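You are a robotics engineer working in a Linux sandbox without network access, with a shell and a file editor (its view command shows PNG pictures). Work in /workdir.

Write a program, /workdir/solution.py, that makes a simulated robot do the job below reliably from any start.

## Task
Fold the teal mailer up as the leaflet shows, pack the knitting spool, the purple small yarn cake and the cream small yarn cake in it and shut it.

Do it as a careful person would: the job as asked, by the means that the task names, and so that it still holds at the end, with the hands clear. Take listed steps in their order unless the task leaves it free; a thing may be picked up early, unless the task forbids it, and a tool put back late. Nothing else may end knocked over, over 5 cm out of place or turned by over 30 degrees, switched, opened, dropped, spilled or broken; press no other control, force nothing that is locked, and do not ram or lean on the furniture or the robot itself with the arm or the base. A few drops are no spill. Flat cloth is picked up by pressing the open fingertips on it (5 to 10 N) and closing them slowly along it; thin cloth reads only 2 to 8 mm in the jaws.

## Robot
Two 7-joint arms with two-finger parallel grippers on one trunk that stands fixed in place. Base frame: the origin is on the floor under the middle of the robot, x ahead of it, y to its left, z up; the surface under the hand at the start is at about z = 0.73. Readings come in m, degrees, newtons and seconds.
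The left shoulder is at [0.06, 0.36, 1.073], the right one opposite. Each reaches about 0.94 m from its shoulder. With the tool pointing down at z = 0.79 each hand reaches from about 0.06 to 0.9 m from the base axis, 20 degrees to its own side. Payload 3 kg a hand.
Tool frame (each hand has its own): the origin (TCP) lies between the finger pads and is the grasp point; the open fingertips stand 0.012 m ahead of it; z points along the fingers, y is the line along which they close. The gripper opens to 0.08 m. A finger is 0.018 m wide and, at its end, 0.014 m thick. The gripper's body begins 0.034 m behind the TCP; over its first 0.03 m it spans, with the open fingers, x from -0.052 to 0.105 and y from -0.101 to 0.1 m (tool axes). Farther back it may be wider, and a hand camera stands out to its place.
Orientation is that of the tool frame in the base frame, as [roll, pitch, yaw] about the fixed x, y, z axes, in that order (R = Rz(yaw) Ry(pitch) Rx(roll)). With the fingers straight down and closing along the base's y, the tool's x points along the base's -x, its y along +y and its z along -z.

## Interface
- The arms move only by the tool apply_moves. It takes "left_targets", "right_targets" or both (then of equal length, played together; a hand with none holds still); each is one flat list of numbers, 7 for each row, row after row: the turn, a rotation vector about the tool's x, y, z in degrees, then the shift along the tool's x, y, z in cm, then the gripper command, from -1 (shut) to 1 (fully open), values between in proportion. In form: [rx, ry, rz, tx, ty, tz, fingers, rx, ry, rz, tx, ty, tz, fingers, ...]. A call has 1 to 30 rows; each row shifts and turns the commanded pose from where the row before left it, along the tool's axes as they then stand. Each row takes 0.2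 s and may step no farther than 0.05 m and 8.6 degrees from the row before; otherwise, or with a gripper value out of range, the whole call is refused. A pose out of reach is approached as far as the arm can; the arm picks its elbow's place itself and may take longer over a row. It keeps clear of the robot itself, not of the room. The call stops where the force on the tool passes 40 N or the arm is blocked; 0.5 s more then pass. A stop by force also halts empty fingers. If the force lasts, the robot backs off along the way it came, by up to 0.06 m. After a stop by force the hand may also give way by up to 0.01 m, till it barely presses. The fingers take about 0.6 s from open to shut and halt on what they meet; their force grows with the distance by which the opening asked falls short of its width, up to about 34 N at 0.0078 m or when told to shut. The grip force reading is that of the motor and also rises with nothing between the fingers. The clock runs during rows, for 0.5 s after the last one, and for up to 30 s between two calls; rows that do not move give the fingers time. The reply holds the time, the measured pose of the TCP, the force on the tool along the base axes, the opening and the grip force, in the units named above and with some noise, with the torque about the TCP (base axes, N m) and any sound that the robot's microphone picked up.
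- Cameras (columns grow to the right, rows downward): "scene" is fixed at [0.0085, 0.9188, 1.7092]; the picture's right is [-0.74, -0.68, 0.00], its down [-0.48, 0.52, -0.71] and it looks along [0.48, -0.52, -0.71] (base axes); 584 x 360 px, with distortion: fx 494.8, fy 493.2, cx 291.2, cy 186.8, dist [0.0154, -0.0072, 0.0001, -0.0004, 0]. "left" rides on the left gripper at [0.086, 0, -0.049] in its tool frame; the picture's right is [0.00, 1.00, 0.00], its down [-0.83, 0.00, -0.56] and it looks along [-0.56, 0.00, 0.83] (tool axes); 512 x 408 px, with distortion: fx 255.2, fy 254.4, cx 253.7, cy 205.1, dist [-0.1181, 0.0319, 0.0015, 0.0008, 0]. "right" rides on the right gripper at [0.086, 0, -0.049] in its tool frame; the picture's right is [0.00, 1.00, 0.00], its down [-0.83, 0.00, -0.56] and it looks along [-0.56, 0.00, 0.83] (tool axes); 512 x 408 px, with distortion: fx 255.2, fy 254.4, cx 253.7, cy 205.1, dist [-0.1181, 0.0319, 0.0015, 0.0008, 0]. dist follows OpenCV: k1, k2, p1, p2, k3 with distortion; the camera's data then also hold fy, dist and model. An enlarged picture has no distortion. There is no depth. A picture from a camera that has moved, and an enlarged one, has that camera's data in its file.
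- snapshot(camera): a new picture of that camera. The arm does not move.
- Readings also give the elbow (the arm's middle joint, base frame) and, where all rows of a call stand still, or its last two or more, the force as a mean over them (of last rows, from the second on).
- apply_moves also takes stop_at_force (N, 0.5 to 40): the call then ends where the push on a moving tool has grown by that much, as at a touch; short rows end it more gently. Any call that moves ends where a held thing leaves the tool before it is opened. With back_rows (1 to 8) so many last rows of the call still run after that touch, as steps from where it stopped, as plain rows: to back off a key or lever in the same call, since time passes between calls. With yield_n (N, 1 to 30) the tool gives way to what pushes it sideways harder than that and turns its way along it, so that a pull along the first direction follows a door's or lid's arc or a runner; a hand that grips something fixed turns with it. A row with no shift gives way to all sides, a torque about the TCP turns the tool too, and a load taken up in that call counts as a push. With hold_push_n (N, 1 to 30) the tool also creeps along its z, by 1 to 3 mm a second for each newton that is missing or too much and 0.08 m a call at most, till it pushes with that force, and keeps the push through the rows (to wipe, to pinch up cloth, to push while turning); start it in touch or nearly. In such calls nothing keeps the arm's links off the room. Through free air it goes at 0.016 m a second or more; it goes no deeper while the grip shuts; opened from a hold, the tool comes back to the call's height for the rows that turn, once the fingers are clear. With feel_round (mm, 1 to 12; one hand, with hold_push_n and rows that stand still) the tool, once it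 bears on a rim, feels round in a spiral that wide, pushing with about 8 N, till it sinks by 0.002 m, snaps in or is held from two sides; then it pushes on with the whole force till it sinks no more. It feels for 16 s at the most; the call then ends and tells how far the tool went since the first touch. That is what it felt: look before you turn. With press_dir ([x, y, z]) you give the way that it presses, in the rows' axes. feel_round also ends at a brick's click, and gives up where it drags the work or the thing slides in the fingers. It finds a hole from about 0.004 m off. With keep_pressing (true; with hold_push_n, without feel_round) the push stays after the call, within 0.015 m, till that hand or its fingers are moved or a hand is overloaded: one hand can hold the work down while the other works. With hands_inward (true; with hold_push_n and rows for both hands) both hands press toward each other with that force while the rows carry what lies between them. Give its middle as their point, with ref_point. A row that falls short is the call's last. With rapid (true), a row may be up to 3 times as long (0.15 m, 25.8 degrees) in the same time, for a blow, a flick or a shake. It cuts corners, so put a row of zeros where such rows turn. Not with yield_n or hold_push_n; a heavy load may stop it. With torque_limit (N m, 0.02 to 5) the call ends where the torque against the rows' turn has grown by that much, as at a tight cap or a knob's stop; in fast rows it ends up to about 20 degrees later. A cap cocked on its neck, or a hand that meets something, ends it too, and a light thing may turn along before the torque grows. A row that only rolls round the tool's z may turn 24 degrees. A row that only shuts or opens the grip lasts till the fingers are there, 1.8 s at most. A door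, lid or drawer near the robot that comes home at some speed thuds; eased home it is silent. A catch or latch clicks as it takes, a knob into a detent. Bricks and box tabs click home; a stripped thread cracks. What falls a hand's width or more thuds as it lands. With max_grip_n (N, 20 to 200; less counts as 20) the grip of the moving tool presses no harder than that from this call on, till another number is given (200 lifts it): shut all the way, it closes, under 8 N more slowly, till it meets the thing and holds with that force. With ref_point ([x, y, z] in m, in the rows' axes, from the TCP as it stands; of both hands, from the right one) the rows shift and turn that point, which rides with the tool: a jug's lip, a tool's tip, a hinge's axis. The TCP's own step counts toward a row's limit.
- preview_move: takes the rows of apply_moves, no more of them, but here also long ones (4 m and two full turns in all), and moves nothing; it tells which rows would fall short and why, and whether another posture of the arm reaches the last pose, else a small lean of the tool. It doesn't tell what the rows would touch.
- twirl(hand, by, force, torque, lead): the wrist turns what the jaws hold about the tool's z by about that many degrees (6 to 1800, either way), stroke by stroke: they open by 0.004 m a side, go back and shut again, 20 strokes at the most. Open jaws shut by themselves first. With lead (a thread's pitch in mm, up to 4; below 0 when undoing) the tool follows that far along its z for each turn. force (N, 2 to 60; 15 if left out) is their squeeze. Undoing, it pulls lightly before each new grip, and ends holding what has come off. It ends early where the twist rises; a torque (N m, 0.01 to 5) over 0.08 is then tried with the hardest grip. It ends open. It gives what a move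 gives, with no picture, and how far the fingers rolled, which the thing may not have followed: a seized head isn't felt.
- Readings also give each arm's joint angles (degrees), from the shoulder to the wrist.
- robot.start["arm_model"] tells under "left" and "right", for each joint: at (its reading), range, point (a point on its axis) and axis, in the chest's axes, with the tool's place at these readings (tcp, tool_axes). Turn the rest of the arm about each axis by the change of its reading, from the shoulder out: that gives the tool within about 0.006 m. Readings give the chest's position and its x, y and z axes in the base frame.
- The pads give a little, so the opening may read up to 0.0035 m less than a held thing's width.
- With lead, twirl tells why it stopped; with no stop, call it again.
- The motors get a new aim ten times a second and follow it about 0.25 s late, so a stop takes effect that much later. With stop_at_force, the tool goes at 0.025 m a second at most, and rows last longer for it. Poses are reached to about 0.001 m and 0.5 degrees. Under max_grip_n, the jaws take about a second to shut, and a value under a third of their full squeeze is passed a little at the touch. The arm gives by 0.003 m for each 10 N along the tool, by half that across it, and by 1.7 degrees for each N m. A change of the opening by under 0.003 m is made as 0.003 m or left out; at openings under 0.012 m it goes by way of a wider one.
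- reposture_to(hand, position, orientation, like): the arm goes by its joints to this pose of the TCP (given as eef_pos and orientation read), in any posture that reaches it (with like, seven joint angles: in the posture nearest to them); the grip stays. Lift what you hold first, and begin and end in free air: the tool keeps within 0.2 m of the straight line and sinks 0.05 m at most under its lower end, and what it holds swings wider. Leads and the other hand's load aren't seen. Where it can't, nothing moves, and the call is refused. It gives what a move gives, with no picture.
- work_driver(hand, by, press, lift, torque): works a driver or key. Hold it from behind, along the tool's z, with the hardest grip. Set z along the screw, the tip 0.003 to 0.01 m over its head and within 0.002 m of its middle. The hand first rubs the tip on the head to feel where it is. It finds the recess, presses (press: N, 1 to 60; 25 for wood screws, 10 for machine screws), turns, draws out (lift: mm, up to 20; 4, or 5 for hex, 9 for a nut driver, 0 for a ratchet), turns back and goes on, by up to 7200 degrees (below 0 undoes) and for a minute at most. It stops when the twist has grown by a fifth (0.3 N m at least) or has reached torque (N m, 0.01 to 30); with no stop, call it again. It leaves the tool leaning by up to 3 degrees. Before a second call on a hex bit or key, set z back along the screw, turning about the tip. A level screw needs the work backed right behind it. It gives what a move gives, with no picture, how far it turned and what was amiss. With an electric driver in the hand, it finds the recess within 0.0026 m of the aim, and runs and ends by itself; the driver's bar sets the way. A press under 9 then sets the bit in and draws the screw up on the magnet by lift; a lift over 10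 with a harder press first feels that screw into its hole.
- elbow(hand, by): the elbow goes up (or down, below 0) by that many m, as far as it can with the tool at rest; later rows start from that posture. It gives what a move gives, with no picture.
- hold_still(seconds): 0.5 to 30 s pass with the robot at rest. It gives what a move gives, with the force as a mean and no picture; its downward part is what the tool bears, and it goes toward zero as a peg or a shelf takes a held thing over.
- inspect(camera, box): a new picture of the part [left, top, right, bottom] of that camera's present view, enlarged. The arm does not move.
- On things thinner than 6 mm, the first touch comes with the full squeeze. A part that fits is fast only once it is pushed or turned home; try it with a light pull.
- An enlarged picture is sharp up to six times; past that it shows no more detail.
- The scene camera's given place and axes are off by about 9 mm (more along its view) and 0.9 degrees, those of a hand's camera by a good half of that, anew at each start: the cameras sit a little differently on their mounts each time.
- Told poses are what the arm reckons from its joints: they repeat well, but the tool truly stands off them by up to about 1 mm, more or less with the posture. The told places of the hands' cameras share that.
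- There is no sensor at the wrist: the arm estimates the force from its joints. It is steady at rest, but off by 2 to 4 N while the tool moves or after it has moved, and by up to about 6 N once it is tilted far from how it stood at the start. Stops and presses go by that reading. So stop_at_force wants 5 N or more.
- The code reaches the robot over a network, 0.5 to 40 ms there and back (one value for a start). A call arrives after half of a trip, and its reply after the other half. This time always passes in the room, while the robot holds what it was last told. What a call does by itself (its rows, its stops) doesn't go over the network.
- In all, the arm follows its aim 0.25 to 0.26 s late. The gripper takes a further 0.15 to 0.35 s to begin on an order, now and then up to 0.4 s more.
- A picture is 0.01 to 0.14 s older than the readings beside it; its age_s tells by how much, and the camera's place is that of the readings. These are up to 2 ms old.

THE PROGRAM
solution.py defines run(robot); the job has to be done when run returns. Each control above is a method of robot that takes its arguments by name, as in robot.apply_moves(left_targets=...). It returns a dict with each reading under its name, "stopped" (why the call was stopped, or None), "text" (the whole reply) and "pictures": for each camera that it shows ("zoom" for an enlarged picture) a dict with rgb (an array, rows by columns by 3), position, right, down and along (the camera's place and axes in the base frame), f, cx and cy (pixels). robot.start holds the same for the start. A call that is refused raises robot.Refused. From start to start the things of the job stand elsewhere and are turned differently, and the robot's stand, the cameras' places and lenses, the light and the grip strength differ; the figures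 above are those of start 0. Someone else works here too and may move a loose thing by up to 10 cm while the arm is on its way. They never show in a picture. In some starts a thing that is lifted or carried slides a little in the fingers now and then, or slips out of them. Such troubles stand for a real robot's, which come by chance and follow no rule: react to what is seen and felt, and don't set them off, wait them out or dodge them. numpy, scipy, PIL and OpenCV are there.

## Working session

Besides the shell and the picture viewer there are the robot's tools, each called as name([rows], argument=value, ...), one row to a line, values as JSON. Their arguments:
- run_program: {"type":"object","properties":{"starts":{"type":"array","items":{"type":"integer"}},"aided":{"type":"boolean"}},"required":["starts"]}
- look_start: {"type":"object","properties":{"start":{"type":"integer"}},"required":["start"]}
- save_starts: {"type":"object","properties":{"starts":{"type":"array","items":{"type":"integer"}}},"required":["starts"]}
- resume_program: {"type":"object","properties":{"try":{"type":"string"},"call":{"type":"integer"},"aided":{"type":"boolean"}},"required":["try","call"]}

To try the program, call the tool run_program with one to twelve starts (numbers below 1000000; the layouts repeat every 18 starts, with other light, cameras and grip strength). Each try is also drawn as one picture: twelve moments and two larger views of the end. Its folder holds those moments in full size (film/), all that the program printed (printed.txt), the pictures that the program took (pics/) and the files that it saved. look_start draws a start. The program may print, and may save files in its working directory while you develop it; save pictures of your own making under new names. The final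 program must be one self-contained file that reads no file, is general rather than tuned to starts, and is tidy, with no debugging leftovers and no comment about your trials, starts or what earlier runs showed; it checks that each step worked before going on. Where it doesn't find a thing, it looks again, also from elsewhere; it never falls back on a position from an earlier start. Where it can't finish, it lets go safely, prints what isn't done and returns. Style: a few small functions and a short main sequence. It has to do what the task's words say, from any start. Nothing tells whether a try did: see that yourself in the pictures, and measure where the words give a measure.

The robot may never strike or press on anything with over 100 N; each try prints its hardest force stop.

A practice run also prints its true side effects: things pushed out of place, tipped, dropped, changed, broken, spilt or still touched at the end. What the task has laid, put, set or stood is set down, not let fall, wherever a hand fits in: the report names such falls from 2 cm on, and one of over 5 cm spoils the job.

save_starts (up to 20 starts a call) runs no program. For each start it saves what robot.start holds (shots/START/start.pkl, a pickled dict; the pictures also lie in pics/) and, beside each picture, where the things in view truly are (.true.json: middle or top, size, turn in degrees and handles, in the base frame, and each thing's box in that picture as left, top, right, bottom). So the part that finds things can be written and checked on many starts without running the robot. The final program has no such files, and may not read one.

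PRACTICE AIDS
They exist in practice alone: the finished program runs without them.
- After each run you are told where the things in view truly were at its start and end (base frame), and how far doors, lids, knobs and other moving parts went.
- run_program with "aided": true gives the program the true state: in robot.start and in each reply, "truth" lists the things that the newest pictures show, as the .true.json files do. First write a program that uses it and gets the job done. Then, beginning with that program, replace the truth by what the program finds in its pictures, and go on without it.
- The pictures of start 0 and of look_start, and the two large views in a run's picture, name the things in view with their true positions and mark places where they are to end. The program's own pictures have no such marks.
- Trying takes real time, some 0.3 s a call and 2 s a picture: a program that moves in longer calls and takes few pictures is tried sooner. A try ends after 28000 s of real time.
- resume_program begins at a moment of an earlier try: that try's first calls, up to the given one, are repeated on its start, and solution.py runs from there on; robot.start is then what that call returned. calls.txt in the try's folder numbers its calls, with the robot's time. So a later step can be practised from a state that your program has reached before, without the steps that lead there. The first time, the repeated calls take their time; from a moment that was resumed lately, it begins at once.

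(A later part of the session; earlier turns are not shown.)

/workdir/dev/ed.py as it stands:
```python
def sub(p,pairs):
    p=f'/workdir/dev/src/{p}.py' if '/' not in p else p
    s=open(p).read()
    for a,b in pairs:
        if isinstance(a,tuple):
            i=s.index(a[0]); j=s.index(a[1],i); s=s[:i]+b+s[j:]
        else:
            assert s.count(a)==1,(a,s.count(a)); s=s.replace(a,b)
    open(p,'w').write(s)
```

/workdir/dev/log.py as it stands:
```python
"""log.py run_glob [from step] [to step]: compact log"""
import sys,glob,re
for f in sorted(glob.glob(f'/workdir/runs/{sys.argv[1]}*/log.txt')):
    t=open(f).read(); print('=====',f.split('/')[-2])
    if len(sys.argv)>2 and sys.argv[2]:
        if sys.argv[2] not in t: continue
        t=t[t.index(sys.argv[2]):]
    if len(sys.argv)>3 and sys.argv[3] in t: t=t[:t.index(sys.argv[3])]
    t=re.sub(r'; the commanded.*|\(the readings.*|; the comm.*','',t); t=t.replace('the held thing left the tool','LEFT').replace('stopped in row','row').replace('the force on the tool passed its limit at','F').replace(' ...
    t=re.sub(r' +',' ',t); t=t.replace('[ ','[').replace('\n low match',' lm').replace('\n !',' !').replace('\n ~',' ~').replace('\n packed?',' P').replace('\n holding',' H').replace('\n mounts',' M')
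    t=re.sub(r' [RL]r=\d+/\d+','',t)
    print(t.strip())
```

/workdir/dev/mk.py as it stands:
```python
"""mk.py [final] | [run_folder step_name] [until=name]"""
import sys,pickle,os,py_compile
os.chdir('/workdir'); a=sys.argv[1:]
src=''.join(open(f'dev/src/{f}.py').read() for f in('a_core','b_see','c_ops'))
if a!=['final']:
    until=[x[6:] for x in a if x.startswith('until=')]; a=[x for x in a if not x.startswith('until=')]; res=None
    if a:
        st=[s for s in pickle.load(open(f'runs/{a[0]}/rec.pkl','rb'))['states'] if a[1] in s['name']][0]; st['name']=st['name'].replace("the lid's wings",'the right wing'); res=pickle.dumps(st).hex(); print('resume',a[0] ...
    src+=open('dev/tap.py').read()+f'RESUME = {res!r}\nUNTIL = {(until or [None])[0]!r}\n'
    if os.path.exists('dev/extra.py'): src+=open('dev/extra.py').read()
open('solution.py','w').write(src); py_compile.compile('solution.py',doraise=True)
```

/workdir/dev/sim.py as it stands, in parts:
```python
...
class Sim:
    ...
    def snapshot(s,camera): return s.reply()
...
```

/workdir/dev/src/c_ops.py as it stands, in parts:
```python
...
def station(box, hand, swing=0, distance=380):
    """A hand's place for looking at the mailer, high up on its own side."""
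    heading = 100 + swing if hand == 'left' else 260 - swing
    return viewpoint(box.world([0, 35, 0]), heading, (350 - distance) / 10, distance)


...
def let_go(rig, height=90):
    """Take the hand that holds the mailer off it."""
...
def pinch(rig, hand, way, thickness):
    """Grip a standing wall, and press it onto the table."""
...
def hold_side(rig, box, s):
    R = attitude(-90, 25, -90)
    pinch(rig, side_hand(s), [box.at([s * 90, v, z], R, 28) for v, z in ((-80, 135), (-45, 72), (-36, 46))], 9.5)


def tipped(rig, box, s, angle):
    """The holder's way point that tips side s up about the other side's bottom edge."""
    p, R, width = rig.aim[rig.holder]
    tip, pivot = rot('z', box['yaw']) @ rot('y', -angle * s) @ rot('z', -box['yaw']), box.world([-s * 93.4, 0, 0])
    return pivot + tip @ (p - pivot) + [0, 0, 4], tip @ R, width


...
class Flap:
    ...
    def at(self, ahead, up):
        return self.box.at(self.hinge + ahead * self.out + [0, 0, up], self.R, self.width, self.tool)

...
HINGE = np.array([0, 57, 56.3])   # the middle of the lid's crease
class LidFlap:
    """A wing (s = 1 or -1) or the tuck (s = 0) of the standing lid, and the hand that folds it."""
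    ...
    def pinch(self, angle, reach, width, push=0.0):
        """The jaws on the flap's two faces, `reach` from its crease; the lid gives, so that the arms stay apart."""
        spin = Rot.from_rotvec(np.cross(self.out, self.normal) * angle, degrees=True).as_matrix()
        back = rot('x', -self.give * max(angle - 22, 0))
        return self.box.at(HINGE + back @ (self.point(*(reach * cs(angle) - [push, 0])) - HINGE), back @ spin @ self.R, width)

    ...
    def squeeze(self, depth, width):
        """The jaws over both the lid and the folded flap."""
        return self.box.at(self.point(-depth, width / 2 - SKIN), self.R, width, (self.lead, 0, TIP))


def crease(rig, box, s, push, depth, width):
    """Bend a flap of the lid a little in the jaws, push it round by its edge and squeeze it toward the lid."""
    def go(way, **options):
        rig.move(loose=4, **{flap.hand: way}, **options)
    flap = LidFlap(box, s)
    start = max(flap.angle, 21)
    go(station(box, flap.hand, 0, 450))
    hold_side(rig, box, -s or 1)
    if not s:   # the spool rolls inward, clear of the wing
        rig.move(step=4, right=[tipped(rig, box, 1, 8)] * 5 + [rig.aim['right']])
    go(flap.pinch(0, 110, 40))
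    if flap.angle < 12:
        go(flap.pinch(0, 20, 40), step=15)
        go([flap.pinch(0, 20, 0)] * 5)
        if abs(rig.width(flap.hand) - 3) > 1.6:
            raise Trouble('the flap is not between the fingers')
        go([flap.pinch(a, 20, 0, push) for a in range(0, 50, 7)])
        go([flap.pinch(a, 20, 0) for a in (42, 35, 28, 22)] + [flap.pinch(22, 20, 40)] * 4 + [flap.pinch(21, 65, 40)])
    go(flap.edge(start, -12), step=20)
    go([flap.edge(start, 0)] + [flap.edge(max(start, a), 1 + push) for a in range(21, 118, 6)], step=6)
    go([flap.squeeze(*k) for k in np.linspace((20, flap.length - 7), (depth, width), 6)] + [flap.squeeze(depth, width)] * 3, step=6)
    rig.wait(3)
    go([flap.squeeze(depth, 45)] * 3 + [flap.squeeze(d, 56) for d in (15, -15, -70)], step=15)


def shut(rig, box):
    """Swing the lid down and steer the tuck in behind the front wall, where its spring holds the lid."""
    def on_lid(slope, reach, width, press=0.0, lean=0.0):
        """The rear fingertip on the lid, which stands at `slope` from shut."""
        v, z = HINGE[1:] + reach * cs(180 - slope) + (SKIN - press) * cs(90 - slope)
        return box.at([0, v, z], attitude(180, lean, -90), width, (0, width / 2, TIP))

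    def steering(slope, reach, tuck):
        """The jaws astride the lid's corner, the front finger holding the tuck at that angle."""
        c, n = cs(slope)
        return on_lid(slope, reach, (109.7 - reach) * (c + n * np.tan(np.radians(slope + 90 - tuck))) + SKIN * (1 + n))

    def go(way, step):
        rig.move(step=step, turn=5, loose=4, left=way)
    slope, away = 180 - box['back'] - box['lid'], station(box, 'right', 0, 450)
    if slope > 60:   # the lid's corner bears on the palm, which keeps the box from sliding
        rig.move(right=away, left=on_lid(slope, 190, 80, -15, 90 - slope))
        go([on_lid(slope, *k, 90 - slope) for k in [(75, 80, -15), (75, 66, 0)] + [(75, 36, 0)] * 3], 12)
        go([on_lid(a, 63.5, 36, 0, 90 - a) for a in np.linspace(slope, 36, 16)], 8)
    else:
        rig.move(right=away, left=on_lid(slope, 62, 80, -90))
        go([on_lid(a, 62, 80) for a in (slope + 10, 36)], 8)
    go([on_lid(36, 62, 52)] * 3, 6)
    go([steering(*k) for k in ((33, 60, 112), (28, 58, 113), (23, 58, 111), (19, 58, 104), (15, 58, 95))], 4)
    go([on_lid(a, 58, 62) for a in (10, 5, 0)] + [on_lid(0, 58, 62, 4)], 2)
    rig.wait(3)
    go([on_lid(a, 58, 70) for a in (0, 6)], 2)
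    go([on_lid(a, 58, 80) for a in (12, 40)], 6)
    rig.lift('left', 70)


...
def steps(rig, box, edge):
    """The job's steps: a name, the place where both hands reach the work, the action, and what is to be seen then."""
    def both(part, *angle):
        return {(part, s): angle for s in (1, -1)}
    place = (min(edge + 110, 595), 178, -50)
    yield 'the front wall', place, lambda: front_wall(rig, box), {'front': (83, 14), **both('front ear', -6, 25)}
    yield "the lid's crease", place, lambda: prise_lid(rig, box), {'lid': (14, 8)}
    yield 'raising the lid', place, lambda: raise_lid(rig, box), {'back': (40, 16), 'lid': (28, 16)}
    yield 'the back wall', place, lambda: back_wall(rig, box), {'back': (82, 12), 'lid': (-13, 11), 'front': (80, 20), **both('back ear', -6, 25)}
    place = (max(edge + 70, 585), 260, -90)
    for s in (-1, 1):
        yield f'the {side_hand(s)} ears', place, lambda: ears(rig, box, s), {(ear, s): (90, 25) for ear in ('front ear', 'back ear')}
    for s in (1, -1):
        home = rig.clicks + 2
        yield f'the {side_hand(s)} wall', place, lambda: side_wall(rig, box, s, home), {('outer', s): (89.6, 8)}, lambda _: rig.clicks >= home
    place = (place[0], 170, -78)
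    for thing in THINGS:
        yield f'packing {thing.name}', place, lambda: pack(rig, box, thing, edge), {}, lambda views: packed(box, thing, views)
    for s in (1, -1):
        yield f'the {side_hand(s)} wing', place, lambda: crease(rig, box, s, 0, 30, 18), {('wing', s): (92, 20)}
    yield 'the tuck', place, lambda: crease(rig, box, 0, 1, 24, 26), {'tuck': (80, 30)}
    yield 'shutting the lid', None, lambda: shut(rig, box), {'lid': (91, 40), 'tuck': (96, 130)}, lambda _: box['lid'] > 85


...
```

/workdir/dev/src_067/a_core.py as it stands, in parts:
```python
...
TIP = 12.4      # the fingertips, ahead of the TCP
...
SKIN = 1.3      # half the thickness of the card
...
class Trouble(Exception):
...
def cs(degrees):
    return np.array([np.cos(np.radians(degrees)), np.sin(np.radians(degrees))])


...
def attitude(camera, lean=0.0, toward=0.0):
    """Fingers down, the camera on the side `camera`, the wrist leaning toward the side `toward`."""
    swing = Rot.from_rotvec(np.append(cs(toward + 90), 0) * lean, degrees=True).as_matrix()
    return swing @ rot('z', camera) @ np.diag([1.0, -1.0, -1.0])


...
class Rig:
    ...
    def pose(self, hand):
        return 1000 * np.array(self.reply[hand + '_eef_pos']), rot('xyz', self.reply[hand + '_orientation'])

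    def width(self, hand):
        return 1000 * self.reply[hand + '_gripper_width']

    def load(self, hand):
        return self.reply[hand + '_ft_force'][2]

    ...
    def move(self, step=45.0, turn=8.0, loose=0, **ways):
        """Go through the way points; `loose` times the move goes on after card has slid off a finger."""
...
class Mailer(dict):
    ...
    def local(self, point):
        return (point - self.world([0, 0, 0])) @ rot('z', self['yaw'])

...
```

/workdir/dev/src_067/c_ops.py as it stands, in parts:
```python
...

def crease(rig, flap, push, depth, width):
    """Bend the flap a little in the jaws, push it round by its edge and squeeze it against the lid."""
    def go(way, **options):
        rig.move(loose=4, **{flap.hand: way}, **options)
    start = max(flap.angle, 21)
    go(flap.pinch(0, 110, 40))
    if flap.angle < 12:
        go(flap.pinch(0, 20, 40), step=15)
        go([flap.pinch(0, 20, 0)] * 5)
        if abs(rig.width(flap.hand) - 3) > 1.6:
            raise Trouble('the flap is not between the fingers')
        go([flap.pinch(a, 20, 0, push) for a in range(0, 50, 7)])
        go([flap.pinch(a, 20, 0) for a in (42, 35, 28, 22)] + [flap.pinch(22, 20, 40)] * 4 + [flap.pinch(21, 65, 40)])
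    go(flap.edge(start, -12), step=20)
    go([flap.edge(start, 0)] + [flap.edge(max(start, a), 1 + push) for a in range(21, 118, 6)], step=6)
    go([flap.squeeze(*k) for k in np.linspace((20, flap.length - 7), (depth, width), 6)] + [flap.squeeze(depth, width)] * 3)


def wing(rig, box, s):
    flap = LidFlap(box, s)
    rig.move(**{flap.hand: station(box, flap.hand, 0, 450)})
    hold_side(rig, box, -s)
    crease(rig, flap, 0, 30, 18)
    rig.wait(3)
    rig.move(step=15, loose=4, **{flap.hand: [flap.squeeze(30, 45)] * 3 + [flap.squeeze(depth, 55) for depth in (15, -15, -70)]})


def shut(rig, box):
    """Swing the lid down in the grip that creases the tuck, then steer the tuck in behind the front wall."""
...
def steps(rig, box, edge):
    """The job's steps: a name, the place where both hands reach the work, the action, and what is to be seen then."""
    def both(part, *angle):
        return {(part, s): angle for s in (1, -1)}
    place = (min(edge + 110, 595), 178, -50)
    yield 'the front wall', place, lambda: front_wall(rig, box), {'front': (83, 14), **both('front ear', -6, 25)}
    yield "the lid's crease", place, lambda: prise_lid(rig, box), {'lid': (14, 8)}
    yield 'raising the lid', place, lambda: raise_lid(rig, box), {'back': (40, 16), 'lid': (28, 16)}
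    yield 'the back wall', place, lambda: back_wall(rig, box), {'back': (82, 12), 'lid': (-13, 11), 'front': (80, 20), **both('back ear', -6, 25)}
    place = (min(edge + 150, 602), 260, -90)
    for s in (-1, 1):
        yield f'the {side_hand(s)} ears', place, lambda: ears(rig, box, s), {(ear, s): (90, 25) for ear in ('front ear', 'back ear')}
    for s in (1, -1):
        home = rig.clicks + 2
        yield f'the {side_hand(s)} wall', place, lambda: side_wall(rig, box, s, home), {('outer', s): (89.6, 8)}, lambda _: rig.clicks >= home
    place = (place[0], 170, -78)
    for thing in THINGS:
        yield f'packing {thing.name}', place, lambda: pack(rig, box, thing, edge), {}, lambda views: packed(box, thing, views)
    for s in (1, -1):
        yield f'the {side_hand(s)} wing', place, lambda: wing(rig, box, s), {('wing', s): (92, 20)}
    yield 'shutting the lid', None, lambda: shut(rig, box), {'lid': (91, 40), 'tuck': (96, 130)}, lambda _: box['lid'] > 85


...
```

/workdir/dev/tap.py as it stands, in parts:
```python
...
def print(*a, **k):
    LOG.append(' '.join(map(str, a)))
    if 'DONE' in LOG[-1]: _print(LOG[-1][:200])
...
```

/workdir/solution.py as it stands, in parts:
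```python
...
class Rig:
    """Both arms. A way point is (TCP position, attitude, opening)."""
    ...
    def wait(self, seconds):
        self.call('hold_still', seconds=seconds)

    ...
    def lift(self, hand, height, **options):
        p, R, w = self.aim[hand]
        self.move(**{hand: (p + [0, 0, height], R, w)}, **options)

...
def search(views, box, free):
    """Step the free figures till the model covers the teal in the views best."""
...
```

View /workdir/runs/075_start33/film.png

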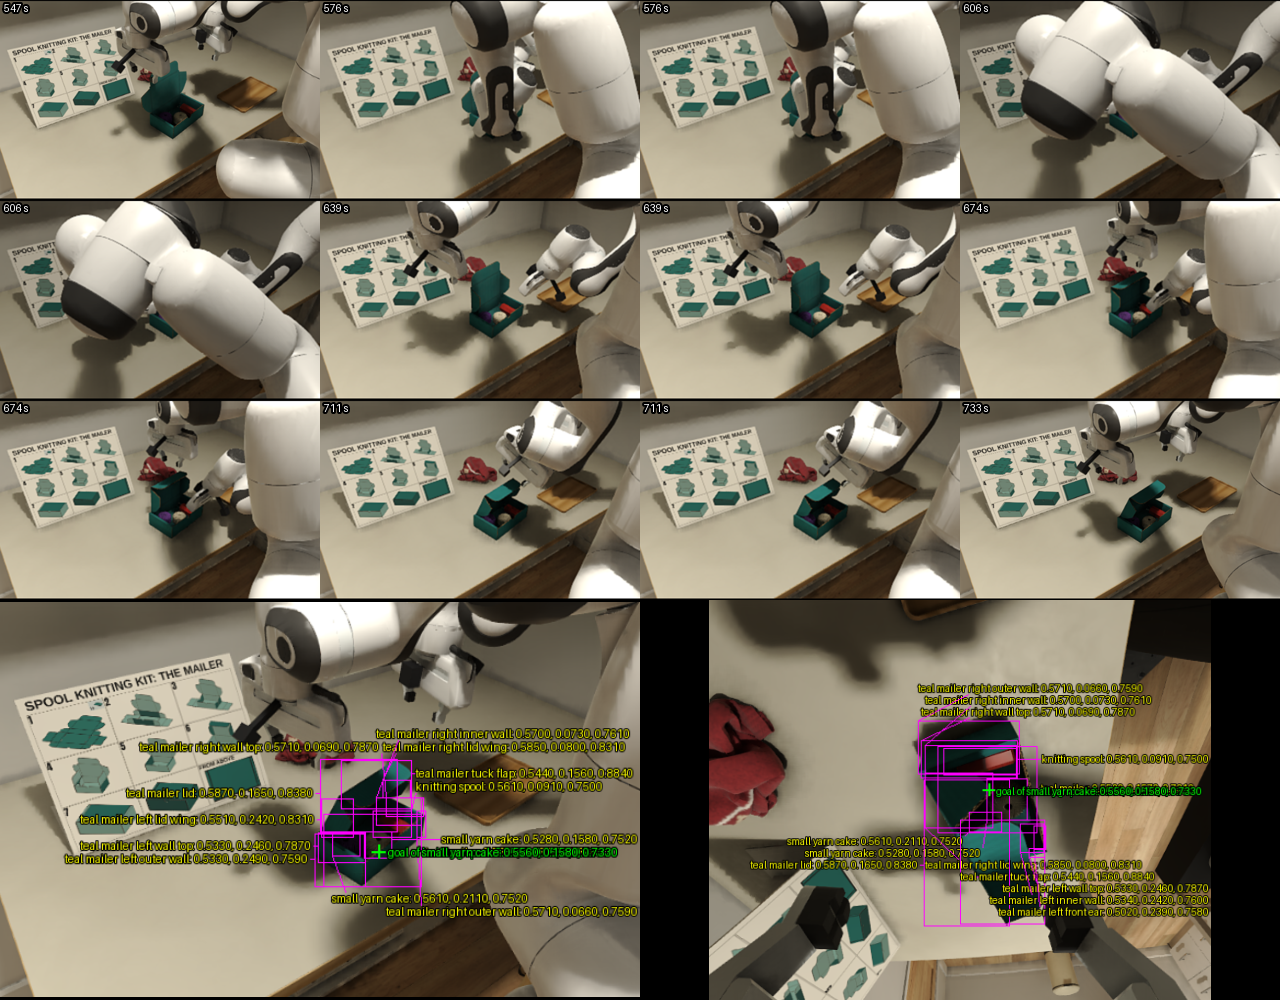

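```bash
cd /workdir && cat > dev/extra.py <<'E'

def state(rig, box, tag):
    DEV['T'] = {}; rig.robot.snapshot(camera='left'); T = DEV['T']; m = T.get('teal mailer'); g = lambda k: T.get('teal mailer ' + k, {}).get('now')
    p, R = rig.pose('left')
    print(f"  {tag} tip{box.local(p + TIP * R[:, 2])[1:]} w{rig.width('left'):.0f} F{rig.load('left'):.0f} box{box.local(1000 * np.array(m['centre'])) if m else None} tilt{m and m.get('tilt')} lid {g('lid')} tuck {g('tuck flap')}")
def shut(rig, box):
    def on_lid(slope, reach, width, press=0.0, lean=0.0):
        v, z = HINGE[1:] + reach * cs(180 - slope) + (SKIN - press) * cs(90 - slope)
        return box.at([0, v, z], attitude(180, lean, -90), width, (0, width / 2, TIP))
    def go(way, step):
        rig.move(step=step, turn=5, loose=4, left=way)
    slope, away = 180 - box['back'] - box['lid'], station(box, 'right', 0, 450)
    rig.move(right=away, left=on_lid(slope, 190, 80, -15, 90 - slope))
    go([on_lid(slope, *k, 90 - slope) for k in [(75, 80, -15), (75, 66, 0)] + [(75, 36, 0)] * 3], 12); state(rig, box, 'in')
    for a in np.linspace(slope, 36, 7):
        go([on_lid(a, 63.5, 36, 0, 90 - a)], 8); state(rig, box, f'{a:.0f}')
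    for k in np.linspace((63.5, 36, 0, 54), (62, 52, 0, 0), 8)[1:]:
        go([on_lid(36, *k)], 6); state(rig, box, f'lean {k[3]:.0f}')
    raise SystemExit
def attempt(rig, box, place, action, expected, check=None):
    try: action()
    except SystemExit: raise Trouble('end')
def back_off(rig): pass
E
python dev/mk.py 074_start33 "shutting"
```

```text
resume 074_start33 call 436 shutting the lid
```

resume_program(try="074_start33", call=436, aided=true)

```text
start 33: the program ran to its end; ended at 708 s after 32 calls; force stops 0; side effects: kit box lid is still touched; kit box flap is still touched; picture: runs/076_start33/film.png
truly, at the start (base frame, m): teal mailer middle [0.54, 0.154, 0.731], turned -64.0 degrees; knitting spool middle [0.553, -0.284, 0.751], turned 5.0 degrees; teal mailer inside top [0.544, 0.156, 0.733], turned -64.0 degrees; small yarn cake middle [0.557, -0.201, 0.753], turned -175.0 degrees; small yarn cake middle [0.526, -0.119, 0.753], turned -135.0 degrees; wooden tray middle [0.545, -0.203, 0.737], turned 5.0 degrees; teal mailer front wall middle [0.465, 0.117, 0.731], turned to 0.0 degrees (shut 90.0, open 0.0); teal mailer left front ear middle [0.415, 0.22, 0.731], turned to -0.0 degrees (shut 90.0, open 0.0); teal mailer back wall middle [0.615, 0.192, 0.731], turned to -0.0 degrees (shut 90.0, open 0.0); teal mailer left outer wall middle [0.486, 0.263, 0.731], turned to -0.0 degrees (shut 90.0, open 0.0); teal mailer right front ear middle [0.517, 0.015, 0.731], turned to -0.0 degrees (shut 90.0, open 0.0); teal mailer right outer wall middle [0.594, 0.046, 0.731], turned to -0.0 degrees (shut 90.0, open 0.0); teal mailer left wall top middle [0.472, 0.29, 0.731], turned to 0.0 degrees (shut 90.0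, open 0.0); teal mailer left back ear middle [0.563, 0.294, 0.731], turned to 0.0 degrees (shut 90.0, open 0.0); teal mailer right wall top middle [0.608, 0.018, 0.731], turned to 0.0 degrees (shut 90.0, open 0.0); teal mailer right back ear middle [0.665, 0.089, 0.731], turned to 0.0 degrees (shut 90.0, open 0.0)
truly, at the end (base frame, m): teal mailer middle [0.585, 0.167, 0.731], turned -78.0 degrees; knitting spool middle [0.596, 0.103, 0.75], turned 10.0 degrees; teal mailer inside top [0.589, 0.168, 0.733], turned -78.0 degrees; small yarn cake middle [0.599, 0.218, 0.752], turned -179.0 degrees; small yarn cake middle [0.567, 0.168, 0.752], turned -139.0 degrees; teal mailer tuck flap middle [0.557, 0.161, 0.879], turned to 55.7 degrees (shut 90.0, open 0.0); teal mailer lid middle [0.61, 0.172, 0.832], turned to 31.9 degrees (shut 90.0, open 0.0); teal mailer left lid wing middle [0.576, 0.25, 0.822], turned to 87.6 degrees (shut 90.0, open 0.0); teal mailer right lid wing middle [0.609, 0.087, 0.822], turned to 87.3 degrees (shut 90.0, open 0.0); teal mailer front wall middle [0.53, 0.156, 0.759], turned to 90.1 degrees (shut 90.0, open 0.0); teal mailer left wall top middle [0.567, 0.256, 0.787], turned to 88.8 degrees (shut 90.0, open 0.0); teal mailer right wall top middle [0.603, 0.079, 0.787], turned to 78.5 degrees (shut 90.0, open 0.0); teal mailer back wall middle [0.64, 0.178, 0.759], turned to 91.4 degrees (shut 90.0, open 0.0); teal mailer left inner wall middle [0.568, 0.252, 0.76], turned to 90.4 degrees (shut 90.0, open 0.0); teal mailer right inner wall middle [0.603, 0.083, 0.761], turned to 100.6 degrees (shut 90.0, open 0.0); teal mailer left outer wall middle [0.566, 0.259, 0.759], turned to 89.5 degrees (shut 90.0, open 0.0)
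truly, parts that move: teal mailer front wall turns from 90 (shut) to 0 (open) degrees: 0 at the start, 0 to 90.1 on the way, 90.1 at the end; teal mailer left front ear turns from 90 (shut) to 0 (open) degrees: -0 at the start, -0 to 89.5 on the way, 89.5 at the end; teal mailer back wall turns from 90 (shut) to 0 (open) degrees: -0 at the start, -0 to 91.4 on the way, 91.4 at the end; teal mailer left outer wall turns from 90 (shut) to 0 (open) degrees: -0 at the start, -0 to 89.5 on the way, 89.5 at the end; teal mailer right front ear turns from 90 (shut) to 0 (open) degrees: -0 at the start, -0 to -0 on the way, -0 at the end; teal mailer right outer wall turns from 90 (shut) to 0 (open) degrees: -0 at the start, -0 to 89.6 on the way, 89.6 at the end; teal mailer left wall top turns from 90 (shut) to 0 (open) degrees: 0 at the start, 0 to 88.8 on the way, 88.8 at the end; teal mailer left back ear turns from 90 (shut) to 0 (open) degrees: 0 at the start, 0 to 89.5 on the way, 89.5 at the end
NOT DONE: shutting the lid (end)
```

```bash
cd /workdir && python dev/log.py 076 | cut -c1-250
```

```text
===== 076_start33
shutting the lid
 in tip[41.8 132.3] w37 F-2 box[2.6 -8. 2. ] tilt0 lid -7.3 tuck 85.9 ! 440 row 2 (left hand): LEFT
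 91 tip[41.3 120.5] w36 F1 box[2.6 -8. 1. ] tilt0 lid -7.3 tuck 95.4
 82 tip[31.8 118.1] w36 F1 box[2.6 -8. 1. ] tilt0 lid 1.6 tuck 96.4
 73 tip[22.9 114.8] w36 F6 box[2.6 -8. 1. ] tilt0 lid 10.1 tuck 97.0
 64 tip[13.2 109.5] w36 F9 box[2.6 -8. 2. ] tilt0 lid 19.9 tuck 96.5
 54 tip[5.4 101.8] w37 F8 box[3.2 -5. 1. ] tilt0 lid 30.7 tuck 94.8
 45 tip[-0.9 92.4] w37 F7 box[2.8 -1.9 1. ] tilt0 lid 41.2 tuck 93.5
 36 tip[-4.8 82.3] w38 F6 box[2.2 0.3 1. ] tilt0 lid 50.9 tuck 92.2
 lean 46 tip[-6.6 84.6] w40 F8 box[3. -0.9 1. ] tilt0 lid 47.3 tuck 89.8
 lean 39 tip[-8.1 86. ] w44 F7 box[3.2 0.1 1. ] tilt0 lid 45.6 tuck 84.1
 lean 31 tip[-9. 90.4] w47 F12 box[3. -0.9 1. ] tilt0 lid 41.8 tuck 80.3
 lean 23 tip[-10.5 94.4] w50 F15 box[2.8 -1.9 1. ] tilt0 lid 39.2 tuck 74.6
 lean 15 tip[-11.7 98.7] w54 F16 box[3.6 -3.1 1. ] tilt0 lid 36.4 tuck 69.1
 lean 8 tip[-11.6 103.2] w56 F19 box[3.6 -3.1 1. ] tilt0 lid 33.6 tuck 63.6
 lean 0 tip[-12.3 108.1] w60 F24 box[3.6 -3.1 1. ] tilt0 lid 31.9 tuck 55.7
NOT DONE: shutting the lid (end)
```

```bash
cd /workdir && cp dev/extra.py dev/extra_probe.py && python - <<'E'
exec(open('dev/ed.py').read())
sub('c_ops',[
(("def crease(rig, box, s, push, depth, width):","    go(flap.pinch(0, 110, 40))"),'''def crease(rig, flap, push, depth, width):
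    """Bend the flap a little in the jaws, push it round by its edge and squeeze it toward the lid."""
    def go(way, **options):
        rig.move(loose=4, **{flap.hand: way}, **options)
    start = max(flap.angle, 21)
'''),
(("    go([flap.squeeze(*k) for k in np.linspace((20,","def shut(rig, box):"),'''    go([flap.squeeze(*k) for k in np.linspace((20, flap.length - 7), (depth, width), 6)] + [flap.squeeze(depth, width)] * 3)
    rig.wait(3)


def wing(rig, box, s):
    flap = LidFlap(box, s)
    rig.move(**{flap.hand: station(box, flap.hand, 0, 450)})
    hold_side(rig, box, -s)
    crease(rig, flap, 0, 30, 18)
    rig.move(step=15, loose=4, **{flap.hand: [flap.squeeze(30, 45)] * 3 + [flap.squeeze(depth, 55) for depth in (15, -15, -70)]})


'''),
(("    if slope > 60:   # the lid's corner","    go([steering(*k)"),'''    if slope > 60:
        rig.move(left=station(box, 'left', 0, 450))
        hold_side(rig, box, 1)
        rig.move(step=4, right=[tipped(rig, box, 1, 8)] * 5 + [rig.aim['right']])   # rolls the spool clear of the wing
        crease(rig, LidFlap(box, 0), 1, 24, 26)
        let_go(rig, 15)
        rig.move(right=[box.at([190, -70, 130], attitude(-90, 25, -90), 40), away])
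        go([on_lid(a, 85.7, 26, 0, 90 - a) for a in np.linspace(slope, 36, 13)], 15)
        go([on_lid(36, *k) for k in np.linspace((85.7, 26, 0, 54), (70, 36, 0, 0), 6)], 6)
    else:   # the lid has sprung back part way
        rig.move(right=away, left=on_lid(slope, 70, 80, -90))
        go([on_lid(a, 70, 80) for a in (slope + 10, 36)] + [on_lid(36, 70, 36)] * 5, 8)
'''),
("""lambda: crease(rig, box, s, 0, 30, 18), {('wing', s): (92, 20)}
    yield 'the tuck', place, lambda: crease(rig, box, 0, 1, 24, 26), {'tuck': (80, 30)}
""","""lambda: wing(rig, box, s), {('wing', s): (92, 20)}
"""),
('"""Swing the lid down and steer the tuck in behind the front wall, where its spring holds the lid."""','"""Crease the tuck, swing the lid down and steer the tuck in behind the front wall, where its spring holds the lid."""'),
])
s=open('dev/extra_probe.py').read()
open('dev/extra.py','w').write(s[:s.index('def shut')]+'''
_mv = Rig.move
def mv(rig, *a, **k):
    import sys
    _mv(rig, *a, **k)
    if sys._getframe(1).f_code.co_name == 'go' and sys._getframe(2).f_code.co_name == 'shut': state(rig, DEV['box'], 'go')
Rig.move = mv
_attempt = attempt
def attempt(rig, box, place, action, expected, check=None):
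    n = [0]
    def act():
        n[0] += 1
        if n[0] > 2: raise SystemExit
        action()
    try: _attempt(rig, box, place, act, expected, check)
    except SystemExit: raise Trouble('twice')
''')
E
sed -n '/^def crease/,/^# ----/p' dev/src/c_ops.py; python dev/mk.py 074_start33 "the tuck" ; python - <<'E'
import pickle,re
s=open('/workdir/solution.py').read()
m=re.search(r"RESUME = '([0-9a-f]+)'",s); st=pickle.loads(bytes.fromhex(m[1])); st['name']='shutting the lid'
open('/workdir/solution.py','w').write(s.replace(m[1],pickle.dumps(st).hex()))
E
```

```text
def crease(rig, flap, push, depth, width):
    """Bend the flap a little in the jaws, push it round by its edge and squeeze it toward the lid."""
    def go(way, **options):
        rig.move(loose=4, **{flap.hand: way}, **options)
    start = max(flap.angle, 21)
    go(flap.pinch(0, 110, 40))
    if flap.angle < 12:
        go(flap.pinch(0, 20, 40), step=15)
        go([flap.pinch(0, 20, 0)] * 5)
        if abs(rig.width(flap.hand) - 3) > 1.6:
            raise Trouble('the flap is not between the fingers')
        go([flap.pinch(a, 20, 0, push) for a in range(0, 50, 7)])
        go([flap.pinch(a, 20, 0) for a in (42, 35, 28, 22)] + [flap.pinch(22, 20, 40)] * 4 + [flap.pinch(21, 65, 40)])
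    go(flap.edge(start, -12), step=20)
    go([flap.edge(start, 0)] + [flap.edge(max(start, a), 1 + push) for a in range(21, 118, 6)], step=6)
    go([flap.squeeze(*k) for k in np.linspace((20, flap.length - 7), (depth, width), 6)] + [flap.squeeze(depth, width)] * 3)
    rig.wait(3)


def wing(rig, box, s):
    flap = LidFlap(box, s)
    rig.move(**{flap.hand: station(box, flap.hand, 0, 450)})
    hold_side(rig, box, -s)
    crease(rig, flap, 0, 30, 18)
    rig.move(step=15, loose=4, **{flap.hand: [flap.squeeze(30, 45)] * 3 + [flap.squeeze(depth, 55) for depth in (15, -15, -70)]})


def shut(rig, box):
    """Crease the tuck, swing the lid down and steer the tuck in behind the front wall, where its spring holds the lid."""
    def on_lid(slope, reach, width, press=0.0, lean=0.0):
        """The rear fingertip on the lid, which stands at `slope` from shut."""
        v, z = HINGE[1:] + reach * cs(180 - slope) + (SKIN - press) * cs(90 - slope)
        return box.at([0, v, z], attitude(180, lean, -90), width, (0, width / 2, TIP))

    def steering(slope, reach, tuck):
        """The jaws astride the lid's corner, the front finger holding the tuck at that angle."""
        c, n = cs(slope)
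        return on_lid(slope, reach, (109.7 - reach) * (c + n * np.tan(np.radians(slope + 90 - tuck))) + SKIN * (1 + n))

    def go(way, step):
        rig.move(step=step, turn=5, loose=4, left=way)
    slope, away = 180 - box['back'] - box['lid'], station(box, 'right', 0, 450)
    if slope > 60:
        rig.move(left=station(box, 'left', 0, 450))
        hold_side(rig, box, 1)
        rig.move(step=4, right=[tipped(rig, box, 1, 8)] * 5 + [rig.aim['right']])   # rolls the spool clear of the wing
        crease(rig, LidFlap(box, 0), 1, 24, 26)
        let_go(rig, 15)
        rig.move(right=[box.at([190, -70, 130], attitude(-90, 25, -90), 40), away])
        go([on_lid(a, 85.7, 26, 0, 90 - a) for a in np.linspace(slope, 36, 13)], 15)
        go([on_lid(36, *k) for k in np.linspace((85.7, 26, 0, 54), (70, 36, 0, 0), 6)], 6)
    else:   # the lid has sprung back part way
        rig.move(right=away, left=on_lid(slope, 70, 80, -90))
        go([on_lid(a, 70, 80) for a in (slope + 10, 36)] + [on_lid(36, 70, 36)] * 5, 8)
    go([steering(*k) for k in ((33, 60, 112), (28, 58, 113), (23, 58, 111), (19, 58, 104), (15, 58, 95))], 4)
    go([on_lid(a, 58, 62) for a in (10, 5, 0)] + [on_lid(0, 58, 62, 4)], 2)
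    rig.wait(3)
    go([on_lid(a, 58, 70) for a in (0, 6)], 2)
    go([on_lid(a, 58, 80) for a in (12, 40)], 6)
    rig.lift('left', 70)


# ---------------------------------------------------------------- the job
resume 074_start33 call 410 the tuck
```

resume_program(try="074_start33", call=410, aided=true)

```text
start 33: the program ran to its end; ended at 729 s after 58 calls; force stops 0; side effects: none; picture: runs/077_start33/film.png
truly, at the start (base frame, m): teal mailer middle [0.54, 0.154, 0.731], turned -64.0 degrees; knitting spool middle [0.553, -0.284, 0.751], turned 5.0 degrees; teal mailer inside top [0.544, 0.156, 0.733], turned -64.0 degrees; small yarn cake middle [0.557, -0.201, 0.753], turned -175.0 degrees; small yarn cake middle [0.526, -0.119, 0.753], turned -135.0 degrees; wooden tray middle [0.545, -0.203, 0.737], turned 5.0 degrees; teal mailer front wall middle [0.465, 0.117, 0.731], turned to 0.0 degrees (shut 90.0, open 0.0); teal mailer left front ear middle [0.415, 0.22, 0.731], turned to -0.0 degrees (shut 90.0, open 0.0); teal mailer back wall middle [0.615, 0.192, 0.731], turned to -0.0 degrees (shut 90.0, open 0.0); teal mailer left outer wall middle [0.486, 0.263, 0.731], turned to -0.0 degrees (shut 90.0, open 0.0); teal mailer right front ear middle [0.517, 0.015, 0.731], turned to -0.0 degrees (shut 90.0, open 0.0); teal mailer right outer wall middle [0.594, 0.046, 0.731], turned to -0.0 degrees (shut 90.0, open 0.0); teal mailer left wall top middle [0.472, 0.29, 0.731], turned to 0.0 degrees (shut 90.0, open 0.0); teal mailer left back ear middle [0.563, 0.294, 0.731], turned to 0.0 degrees (shut 90.0, open 0.0); teal mailer right wall top middle [0.608, 0.018, 0.731], turned to 0.0 degrees (shut 90.0, open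 0.0); teal mailer right back ear middle [0.665, 0.089, 0.731], turned to 0.0 degrees (shut 90.0, open 0.0)
truly, at the end (base frame, m): teal mailer middle [0.603, 0.177, 0.731], turned -78.0 degrees; knitting spool middle [0.611, 0.113, 0.75], turned 12.0 degrees; teal mailer inside top [0.607, 0.178, 0.733], turned -78.0 degrees; small yarn cake middle [0.581, 0.177, 0.752], turned -139.0 degrees; teal mailer right lid wing middle [0.618, 0.095, 0.802], turned to 87.8 degrees (shut 90.0, open 0.0); teal mailer left lid wing middle [0.584, 0.257, 0.802], turned to 87.8 degrees (shut 90.0, open 0.0); teal mailer tuck flap middle [0.549, 0.166, 0.837], turned to 66.2 degrees (shut 90.0, open 0.0); teal mailer right wall top middle [0.622, 0.089, 0.787], turned to 78.5 degrees (shut 90.0, open 0.0); teal mailer left wall top middle [0.585, 0.265, 0.787], turned to 88.8 degrees (shut 90.0, open 0.0); teal mailer lid middle [0.613, 0.179, 0.818], turned to 53.7 degrees (shut 90.0, open 0.0); teal mailer right inner wall middle [0.621, 0.092, 0.761], turned to 100.6 degrees (shut 90.0, open 0.0); teal mailer right outer wall middle [0.622, 0.085, 0.759], turned to 89.6 degrees (shut 90.0, open 0.0); teal mailer left outer wall middle [0.584, 0.268, 0.759], turned to 89.5 degrees (shut 90.0, open 0.0); teal mailer front wall middle [0.548, 0.165, 0.759], turned to 90.8 degrees (shut 90.0, open 0.0); teal mailer back wall middle [0.658, 0.188, 0.759], turned to 91.3 degrees (shut 90.0, open 0.0); wooden tray middle [0.545, -0.203, 0.737], turned 5.0 degrees
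truly, parts that move: teal mailer front wall turns from 90 (shut) to 0 (open) degrees: 0 at the start, 0 to 91.4 on the way, 90.8 at the end; teal mailer left front ear turns from 90 (shut) to 0 (open) degrees: -0 at the start, -0 to 90 on the way, 89.5 at the end; teal mailer back wall turns from 90 (shut) to 0 (open) degrees: -0 at the start, -0 to 91.4 on the way, 91.3 at the end; teal mailer left outer wall turns from 90 (shut) to 0 (open) degrees: -0 at the start, -0 to 90.4 on the way, 89.5 at the end; teal mailer right front ear turns from 90 (shut) to 0 (open) degrees: -0 at the start, -0 to -0 on the way, -0 at the end; teal mailer right outer wall turns from 90 (shut) to 0 (open) degrees: -0 at the start, -0 to 90.4 on the way, 89.6 at the end; teal mailer left wall top turns from 90 (shut) to 0 (open) degrees: 0 at the start, 0 to 89.8 on the way, 88.8 at the end; teal mailer left back ear turns from 90 (shut) to 0 (open) degrees: 0 at the start, 0 to 90 on the way, 89.5 at the end
NOT DONE: shutting the lid (twice)
```

```bash
cd /workdir && python dev/log.py 077 | cut -c1-250
```

```text
===== 077_start33
shutting the lid ! 424 row 7 (left hand): LEFT
 go tip[-18.5 97.1] w25 F2 box[-0.7 5.7 1. ] tilt0 lid 53.7 tuck 133.7
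 go tip[-16.7 98.6] w36 F2 box[-0.7 15.9 1. ] tilt0 lid 58.3 tuck 83.3
 go tip[-24.6 72.7] w53 F2 box[-2.1 14.1 1. ] tilt0 lid 75.6 tuck 80.8
 go tip[-31.2 59.4] w62 F16 box[-1.7 11. 1. ] tilt0 lid 85.8 tuck 55.1
 go tip[-35.5 63.3] w71 F0 box[-1.5 12. 1. ] tilt0 lid 83.5 tuck 65.1
 go tip[-26. 94.1] w80 F-2 box[-1.9 10. 1. ] tilt0 lid 54.1 tuck 66.8
 look c450 t703 q0.83 at 594,173,-78.9 err [0.8 -2.2] -0.4 lid=54/52 tuck=68/67 Ri=90/101 (64, -5, 20, 89, 0) (-47, 23, 22, 'c', 0) (-5, -21, 22, 'c', 0)
 go tip[-17.4 98.7] w36 F-1 box[-0.6 13.4 1. ] tilt0 lid 58.5 tuck 86.5
 go tip[-25.8 73.2] w55 F0 box[-1.4 14.6 1. ] tilt0 lid 75.9 tuck 80.7
 go tip[-31.8 60.1] w62 F14 box[-1.8 12.6 1. ] tilt0 lid 85.7 tuck 56.7
 go tip[-36.3 63.6] w71 F-0 box[-2. 11.7 1. ] tilt0 lid 83.2 tuck 65.1
 go tip[-26.8 94.6] w80 F-2 box[-2.4 9.7 1. ] tilt0 lid 54.0 tuck 66.2
 look c468 t729 q0.83 at 601,176,-78.5 err [0.5 -2.3] -0.0 lid=56/54 tuck=68/66 Ri=90/101 (-48, 23, 22, 'c', 0) (-4, -22, 22, 'c', 0) (64, -5, 20, 90, 0)
NOT DONE: shutting the lid (twice)
 back off: twice
```

```bash
cd /workdir && python - <<'E'
exec(open('dev/ed.py').read())
sub('c_ops',[
(("def shut(rig, box):","# ---------------------------------------------------------------- the job"),'''def shut(rig, box):
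    """Crease the tuck, swing the lid down and steer the tuck in behind the front wall, where its spring holds the lid."""
    def on_lid(slope, width, press=0.0, reach=59.0):
        """The rear fingertip on the lid, which stands at `slope` from shut."""
        v, z = HINGE[1:] + reach * cs(180 - slope) + (SKIN - press) * cs(90 - slope)
        return box.at([0, v, z], attitude(180), width, (0, width / 2, TIP))

    def steer(slope, tuck, reach=59.0):
        """The jaws astride the lid's corner, the front finger holding the tuck at that angle."""
        c, n = cs(slope)
        return on_lid(slope, (109.7 - reach) * (c + n * np.tan(np.radians(slope + 90 - tuck))) + SKIN * (1 + n), 0, reach)

    def go(way, step):
        rig.move(step=step, loose=4, left=way)
    slope, away = 180 - box['back'] - box['lid'], station(box, 'right', 0, 450)
    if slope > 60:
        rig.move(left=station(box, 'left', 0, 450))
        hold_side(rig, box, 1)
        rig.move(step=4, right=[tipped(rig, box, 1, 8)] * 5 + [rig.aim['right']])   # rolls the spool clear of the wing
        crease(rig, LidFlap(box, 0), 1, 24, 22)
        let_go(rig, 15)
        rig.move(right=[box.at([190, -70, 130], attitude(-90, 25, -90), 40), away])
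        go([steer(a, 142, np.interp(a, [62, 90], [59, 85])) for a in np.linspace(slope, 62, 8)], 6)
        go([steer(*k) for k in np.linspace((57, 138), (36, 120), 5)], 6)
    else:   # the lid has sprung back part way
        rig.move(right=away, left=on_lid(slope, 80, -90))
        go([on_lid(a, 80) for a in (slope + 10, 33)] + [steer(33, a) for a in range(80, 113, 4)], 8)
    go([steer(*k) for k in ((33, 116), (28, 113))], 4)
    go([steer(*k) for k in ((23, 111), (19, 104), (15, 95))], 4)
    go([on_lid(a, 62) for a in (10, 5, 0)] + [on_lid(0, 62, 4)], 2)
    rig.wait(3)
    go([on_lid(a, 70) for a in (0, 6)], 2)
    go([on_lid(a, 80) for a in (12, 40)], 6)
    rig.lift('left', 70)


'''),
])
E
cat > dev/rename.py <<'E'
import pickle,re,sys
s=open('/workdir/solution.py').read()
m=re.search(r"RESUME = '([0-9a-f]+)'",s); st=pickle.loads(bytes.fromhex(m[1])); st['name']=sys.argv[1]
open('/workdir/solution.py','w').write(s.replace(m[1],pickle.dumps(st).hex()))
E
python dev/mk.py 074_start33 "the tuck" ; python dev/rename.py "shutting the lid"
```

```text
resume 074_start33 call 410 the tuck
```

resume_program(try="074_start33", call=410, aided=true)

```text
start 33: the program ran to its end; ended at 702 s after 42 calls; force stops 0; side effects: none; picture: runs/078_start33/film.png
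truly, at the start (base frame, m): teal mailer middle [0.54, 0.154, 0.731], turned -64.0 degrees; knitting spool middle [0.553, -0.284, 0.751], turned 5.0 degrees; teal mailer inside top [0.544, 0.156, 0.733], turned -64.0 degrees; small yarn cake middle [0.557, -0.201, 0.753], turned -175.0 degrees; small yarn cake middle [0.526, -0.119, 0.753], turned -135.0 degrees; wooden tray middle [0.545, -0.203, 0.737], turned 5.0 degrees; teal mailer front wall middle [0.465, 0.117, 0.731], turned to 0.0 degrees (shut 90.0, open 0.0); teal mailer left front ear middle [0.415, 0.22, 0.731], turned to -0.0 degrees (shut 90.0, open 0.0); teal mailer back wall middle [0.615, 0.192, 0.731], turned to -0.0 degrees (shut 90.0, open 0.0); teal mailer left outer wall middle [0.486, 0.263, 0.731], turned to -0.0 degrees (shut 90.0, open 0.0); teal mailer right front ear middle [0.517, 0.015, 0.731], turned to -0.0 degrees (shut 90.0, open 0.0); teal mailer right outer wall middle [0.594, 0.046, 0.731], turned to -0.0 degrees (shut 90.0, open 0.0); teal mailer left wall top middle [0.472, 0.29, 0.731], turned to 0.0 degrees (shut 90.0, open 0.0); teal mailer left back ear middle [0.563, 0.294, 0.731], turned to 0.0 degrees (shut 90.0, open 0.0); teal mailer right wall top middle [0.608, 0.018, 0.731], turned to 0.0 degrees (shut 90.0, open 0.0); teal mailer right back ear middle [0.665, 0.089, 0.731], turned to 0.0 degrees (shut 90.0, open 0.0)
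truly, at the end (base frame, m): teal mailer middle [0.584, 0.17, 0.731], turned -78.0 degrees; teal mailer right wall top middle [0.602, 0.082, 0.787], turned to 78.9 degrees (shut 90.0, open 0.0); teal mailer left wall top middle [0.565, 0.259, 0.787], turned to 88.8 degrees (shut 90.0, open 0.0); teal mailer right lid wing middle [0.599, 0.089, 0.77], turned to 88.7 degrees (shut 90.0, open 0.0); teal mailer left lid wing middle [0.565, 0.251, 0.77], turned to 88.7 degrees (shut 90.0, open 0.0); teal mailer right inner wall middle [0.601, 0.086, 0.761], turned to 100.2 degrees (shut 90.0, open 0.0); teal mailer right outer wall middle [0.603, 0.079, 0.759], turned to 89.6 degrees (shut 90.0, open 0.0); teal mailer left outer wall middle [0.565, 0.262, 0.759], turned to 89.5 degrees (shut 90.0, open 0.0); teal mailer lid middle [0.584, 0.17, 0.79], turned to 85.1 degrees (shut 90.0, open 0.0); teal mailer tuck flap middle [0.531, 0.159, 0.77], turned to 94.1 degrees (shut 90.0, open 0.0); teal mailer front wall middle [0.528, 0.159, 0.759], turned to 89.3 degrees (shut 90.0, open 0.0); teal mailer back wall middle [0.639, 0.182, 0.759], turned to 91.0 degrees (shut 90.0, open 0.0); wooden tray middle [0.545, -0.203, 0.737], turned 5.0 degrees; kit box leaflet middle [0.929, 0.424, 0.863], turned -91.0 degrees; red jumper middle [0.916, 0.043, 0.754], its own corners (two of the hem, then the upper outer ends) [[0.929, 0.14, 0.735], [1.004, -0.043, 0.733], [0.941, 0.001, 0.738], [0.861, 0.038, 0.733]], the middle of its top edge [0.982, 0.067, 0.731], 20% lying open
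truly, parts that move: teal mailer front wall turns from 90 (shut) to 0 (open) degrees: 0 at the start, 0 to 90.1 on the way, 89.3 at the end; teal mailer left front ear turns from 90 (shut) to 0 (open) degrees: -0 at the start, -0 to 89.5 on the way, 89.5 at the end; teal mailer back wall turns from 90 (shut) to 0 (open) degrees: -0 at the start, -0 to 91.4 on the way, 91 at the end; teal mailer left outer wall turns from 90 (shut) to 0 (open) degrees: -0 at the start, -0 to 89.5 on the way, 89.5 at the end; teal mailer right front ear turns from 90 (shut) to 0 (open) degrees: -0 at the start, -0 to 89.5 on the way, 89.5 at the end; teal mailer right outer wall turns from 90 (shut) to 0 (open) degrees: -0 at the start, -0 to 89.9 on the way, 89.6 at the end; teal mailer left wall top turns from 90 (shut) to 0 (open) degrees: 0 at the start, 0 to 88.8 on the way, 88.8 at the end; teal mailer left back ear turns from 90 (shut) to 0 (open) degrees: 0 at the start, 0 to 0 on the way, 0 at the end
DONE
```

```bash
cd /workdir && python dev/log.py 078 | cut -c1-250
```

```text
===== 078_start33
shutting the lid ! 424 row 7 (left hand): LEFT
 go tip[14.3 110.5] w34 F4 box[0.1 4.5 1. ] tilt0 lid 27.2 tuck 140.3
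 go tip[-12.4 92.6] w45 F4 box[-0.1 -1.6 1. ] tilt0 lid 49.3 tuck 126.0
 go tip[-18.1 85.9] w49 F4 box[-0.1 -1.6 1. ] tilt0 lid 57.0 tuck 119.6
 go tip[-26. 73.8] w53 F5 box[-0.1 -1.6 1. ] tilt0 lid 71.0 tuck 107.8
 go tip[-32. 55.1] w62 F6 box[-0.5 -3.5 1. ] tilt0 lid 91.2 tuck 88.4
 go tip[-36.6 62.4] w70 F-1 box[-0.3 -2.6 1. ] tilt0 lid 85.1 tuck 94.1
 go tip[-27.1 94.3] w80 F-2 box[-0.3 -2.6 1. ] tilt0 lid 85.1 tuck 94.1
 look c452 t702 q0.83 at 582,170,-78.6 err [0. -1.6] -0.1 lid=86/85 tuck=96/94 Ri=90/100 (-6, -20, 22, 'c', 0) (59, -4, 20, 88, 0) (-50, 21, 22, 'c', 0)
DONE
```

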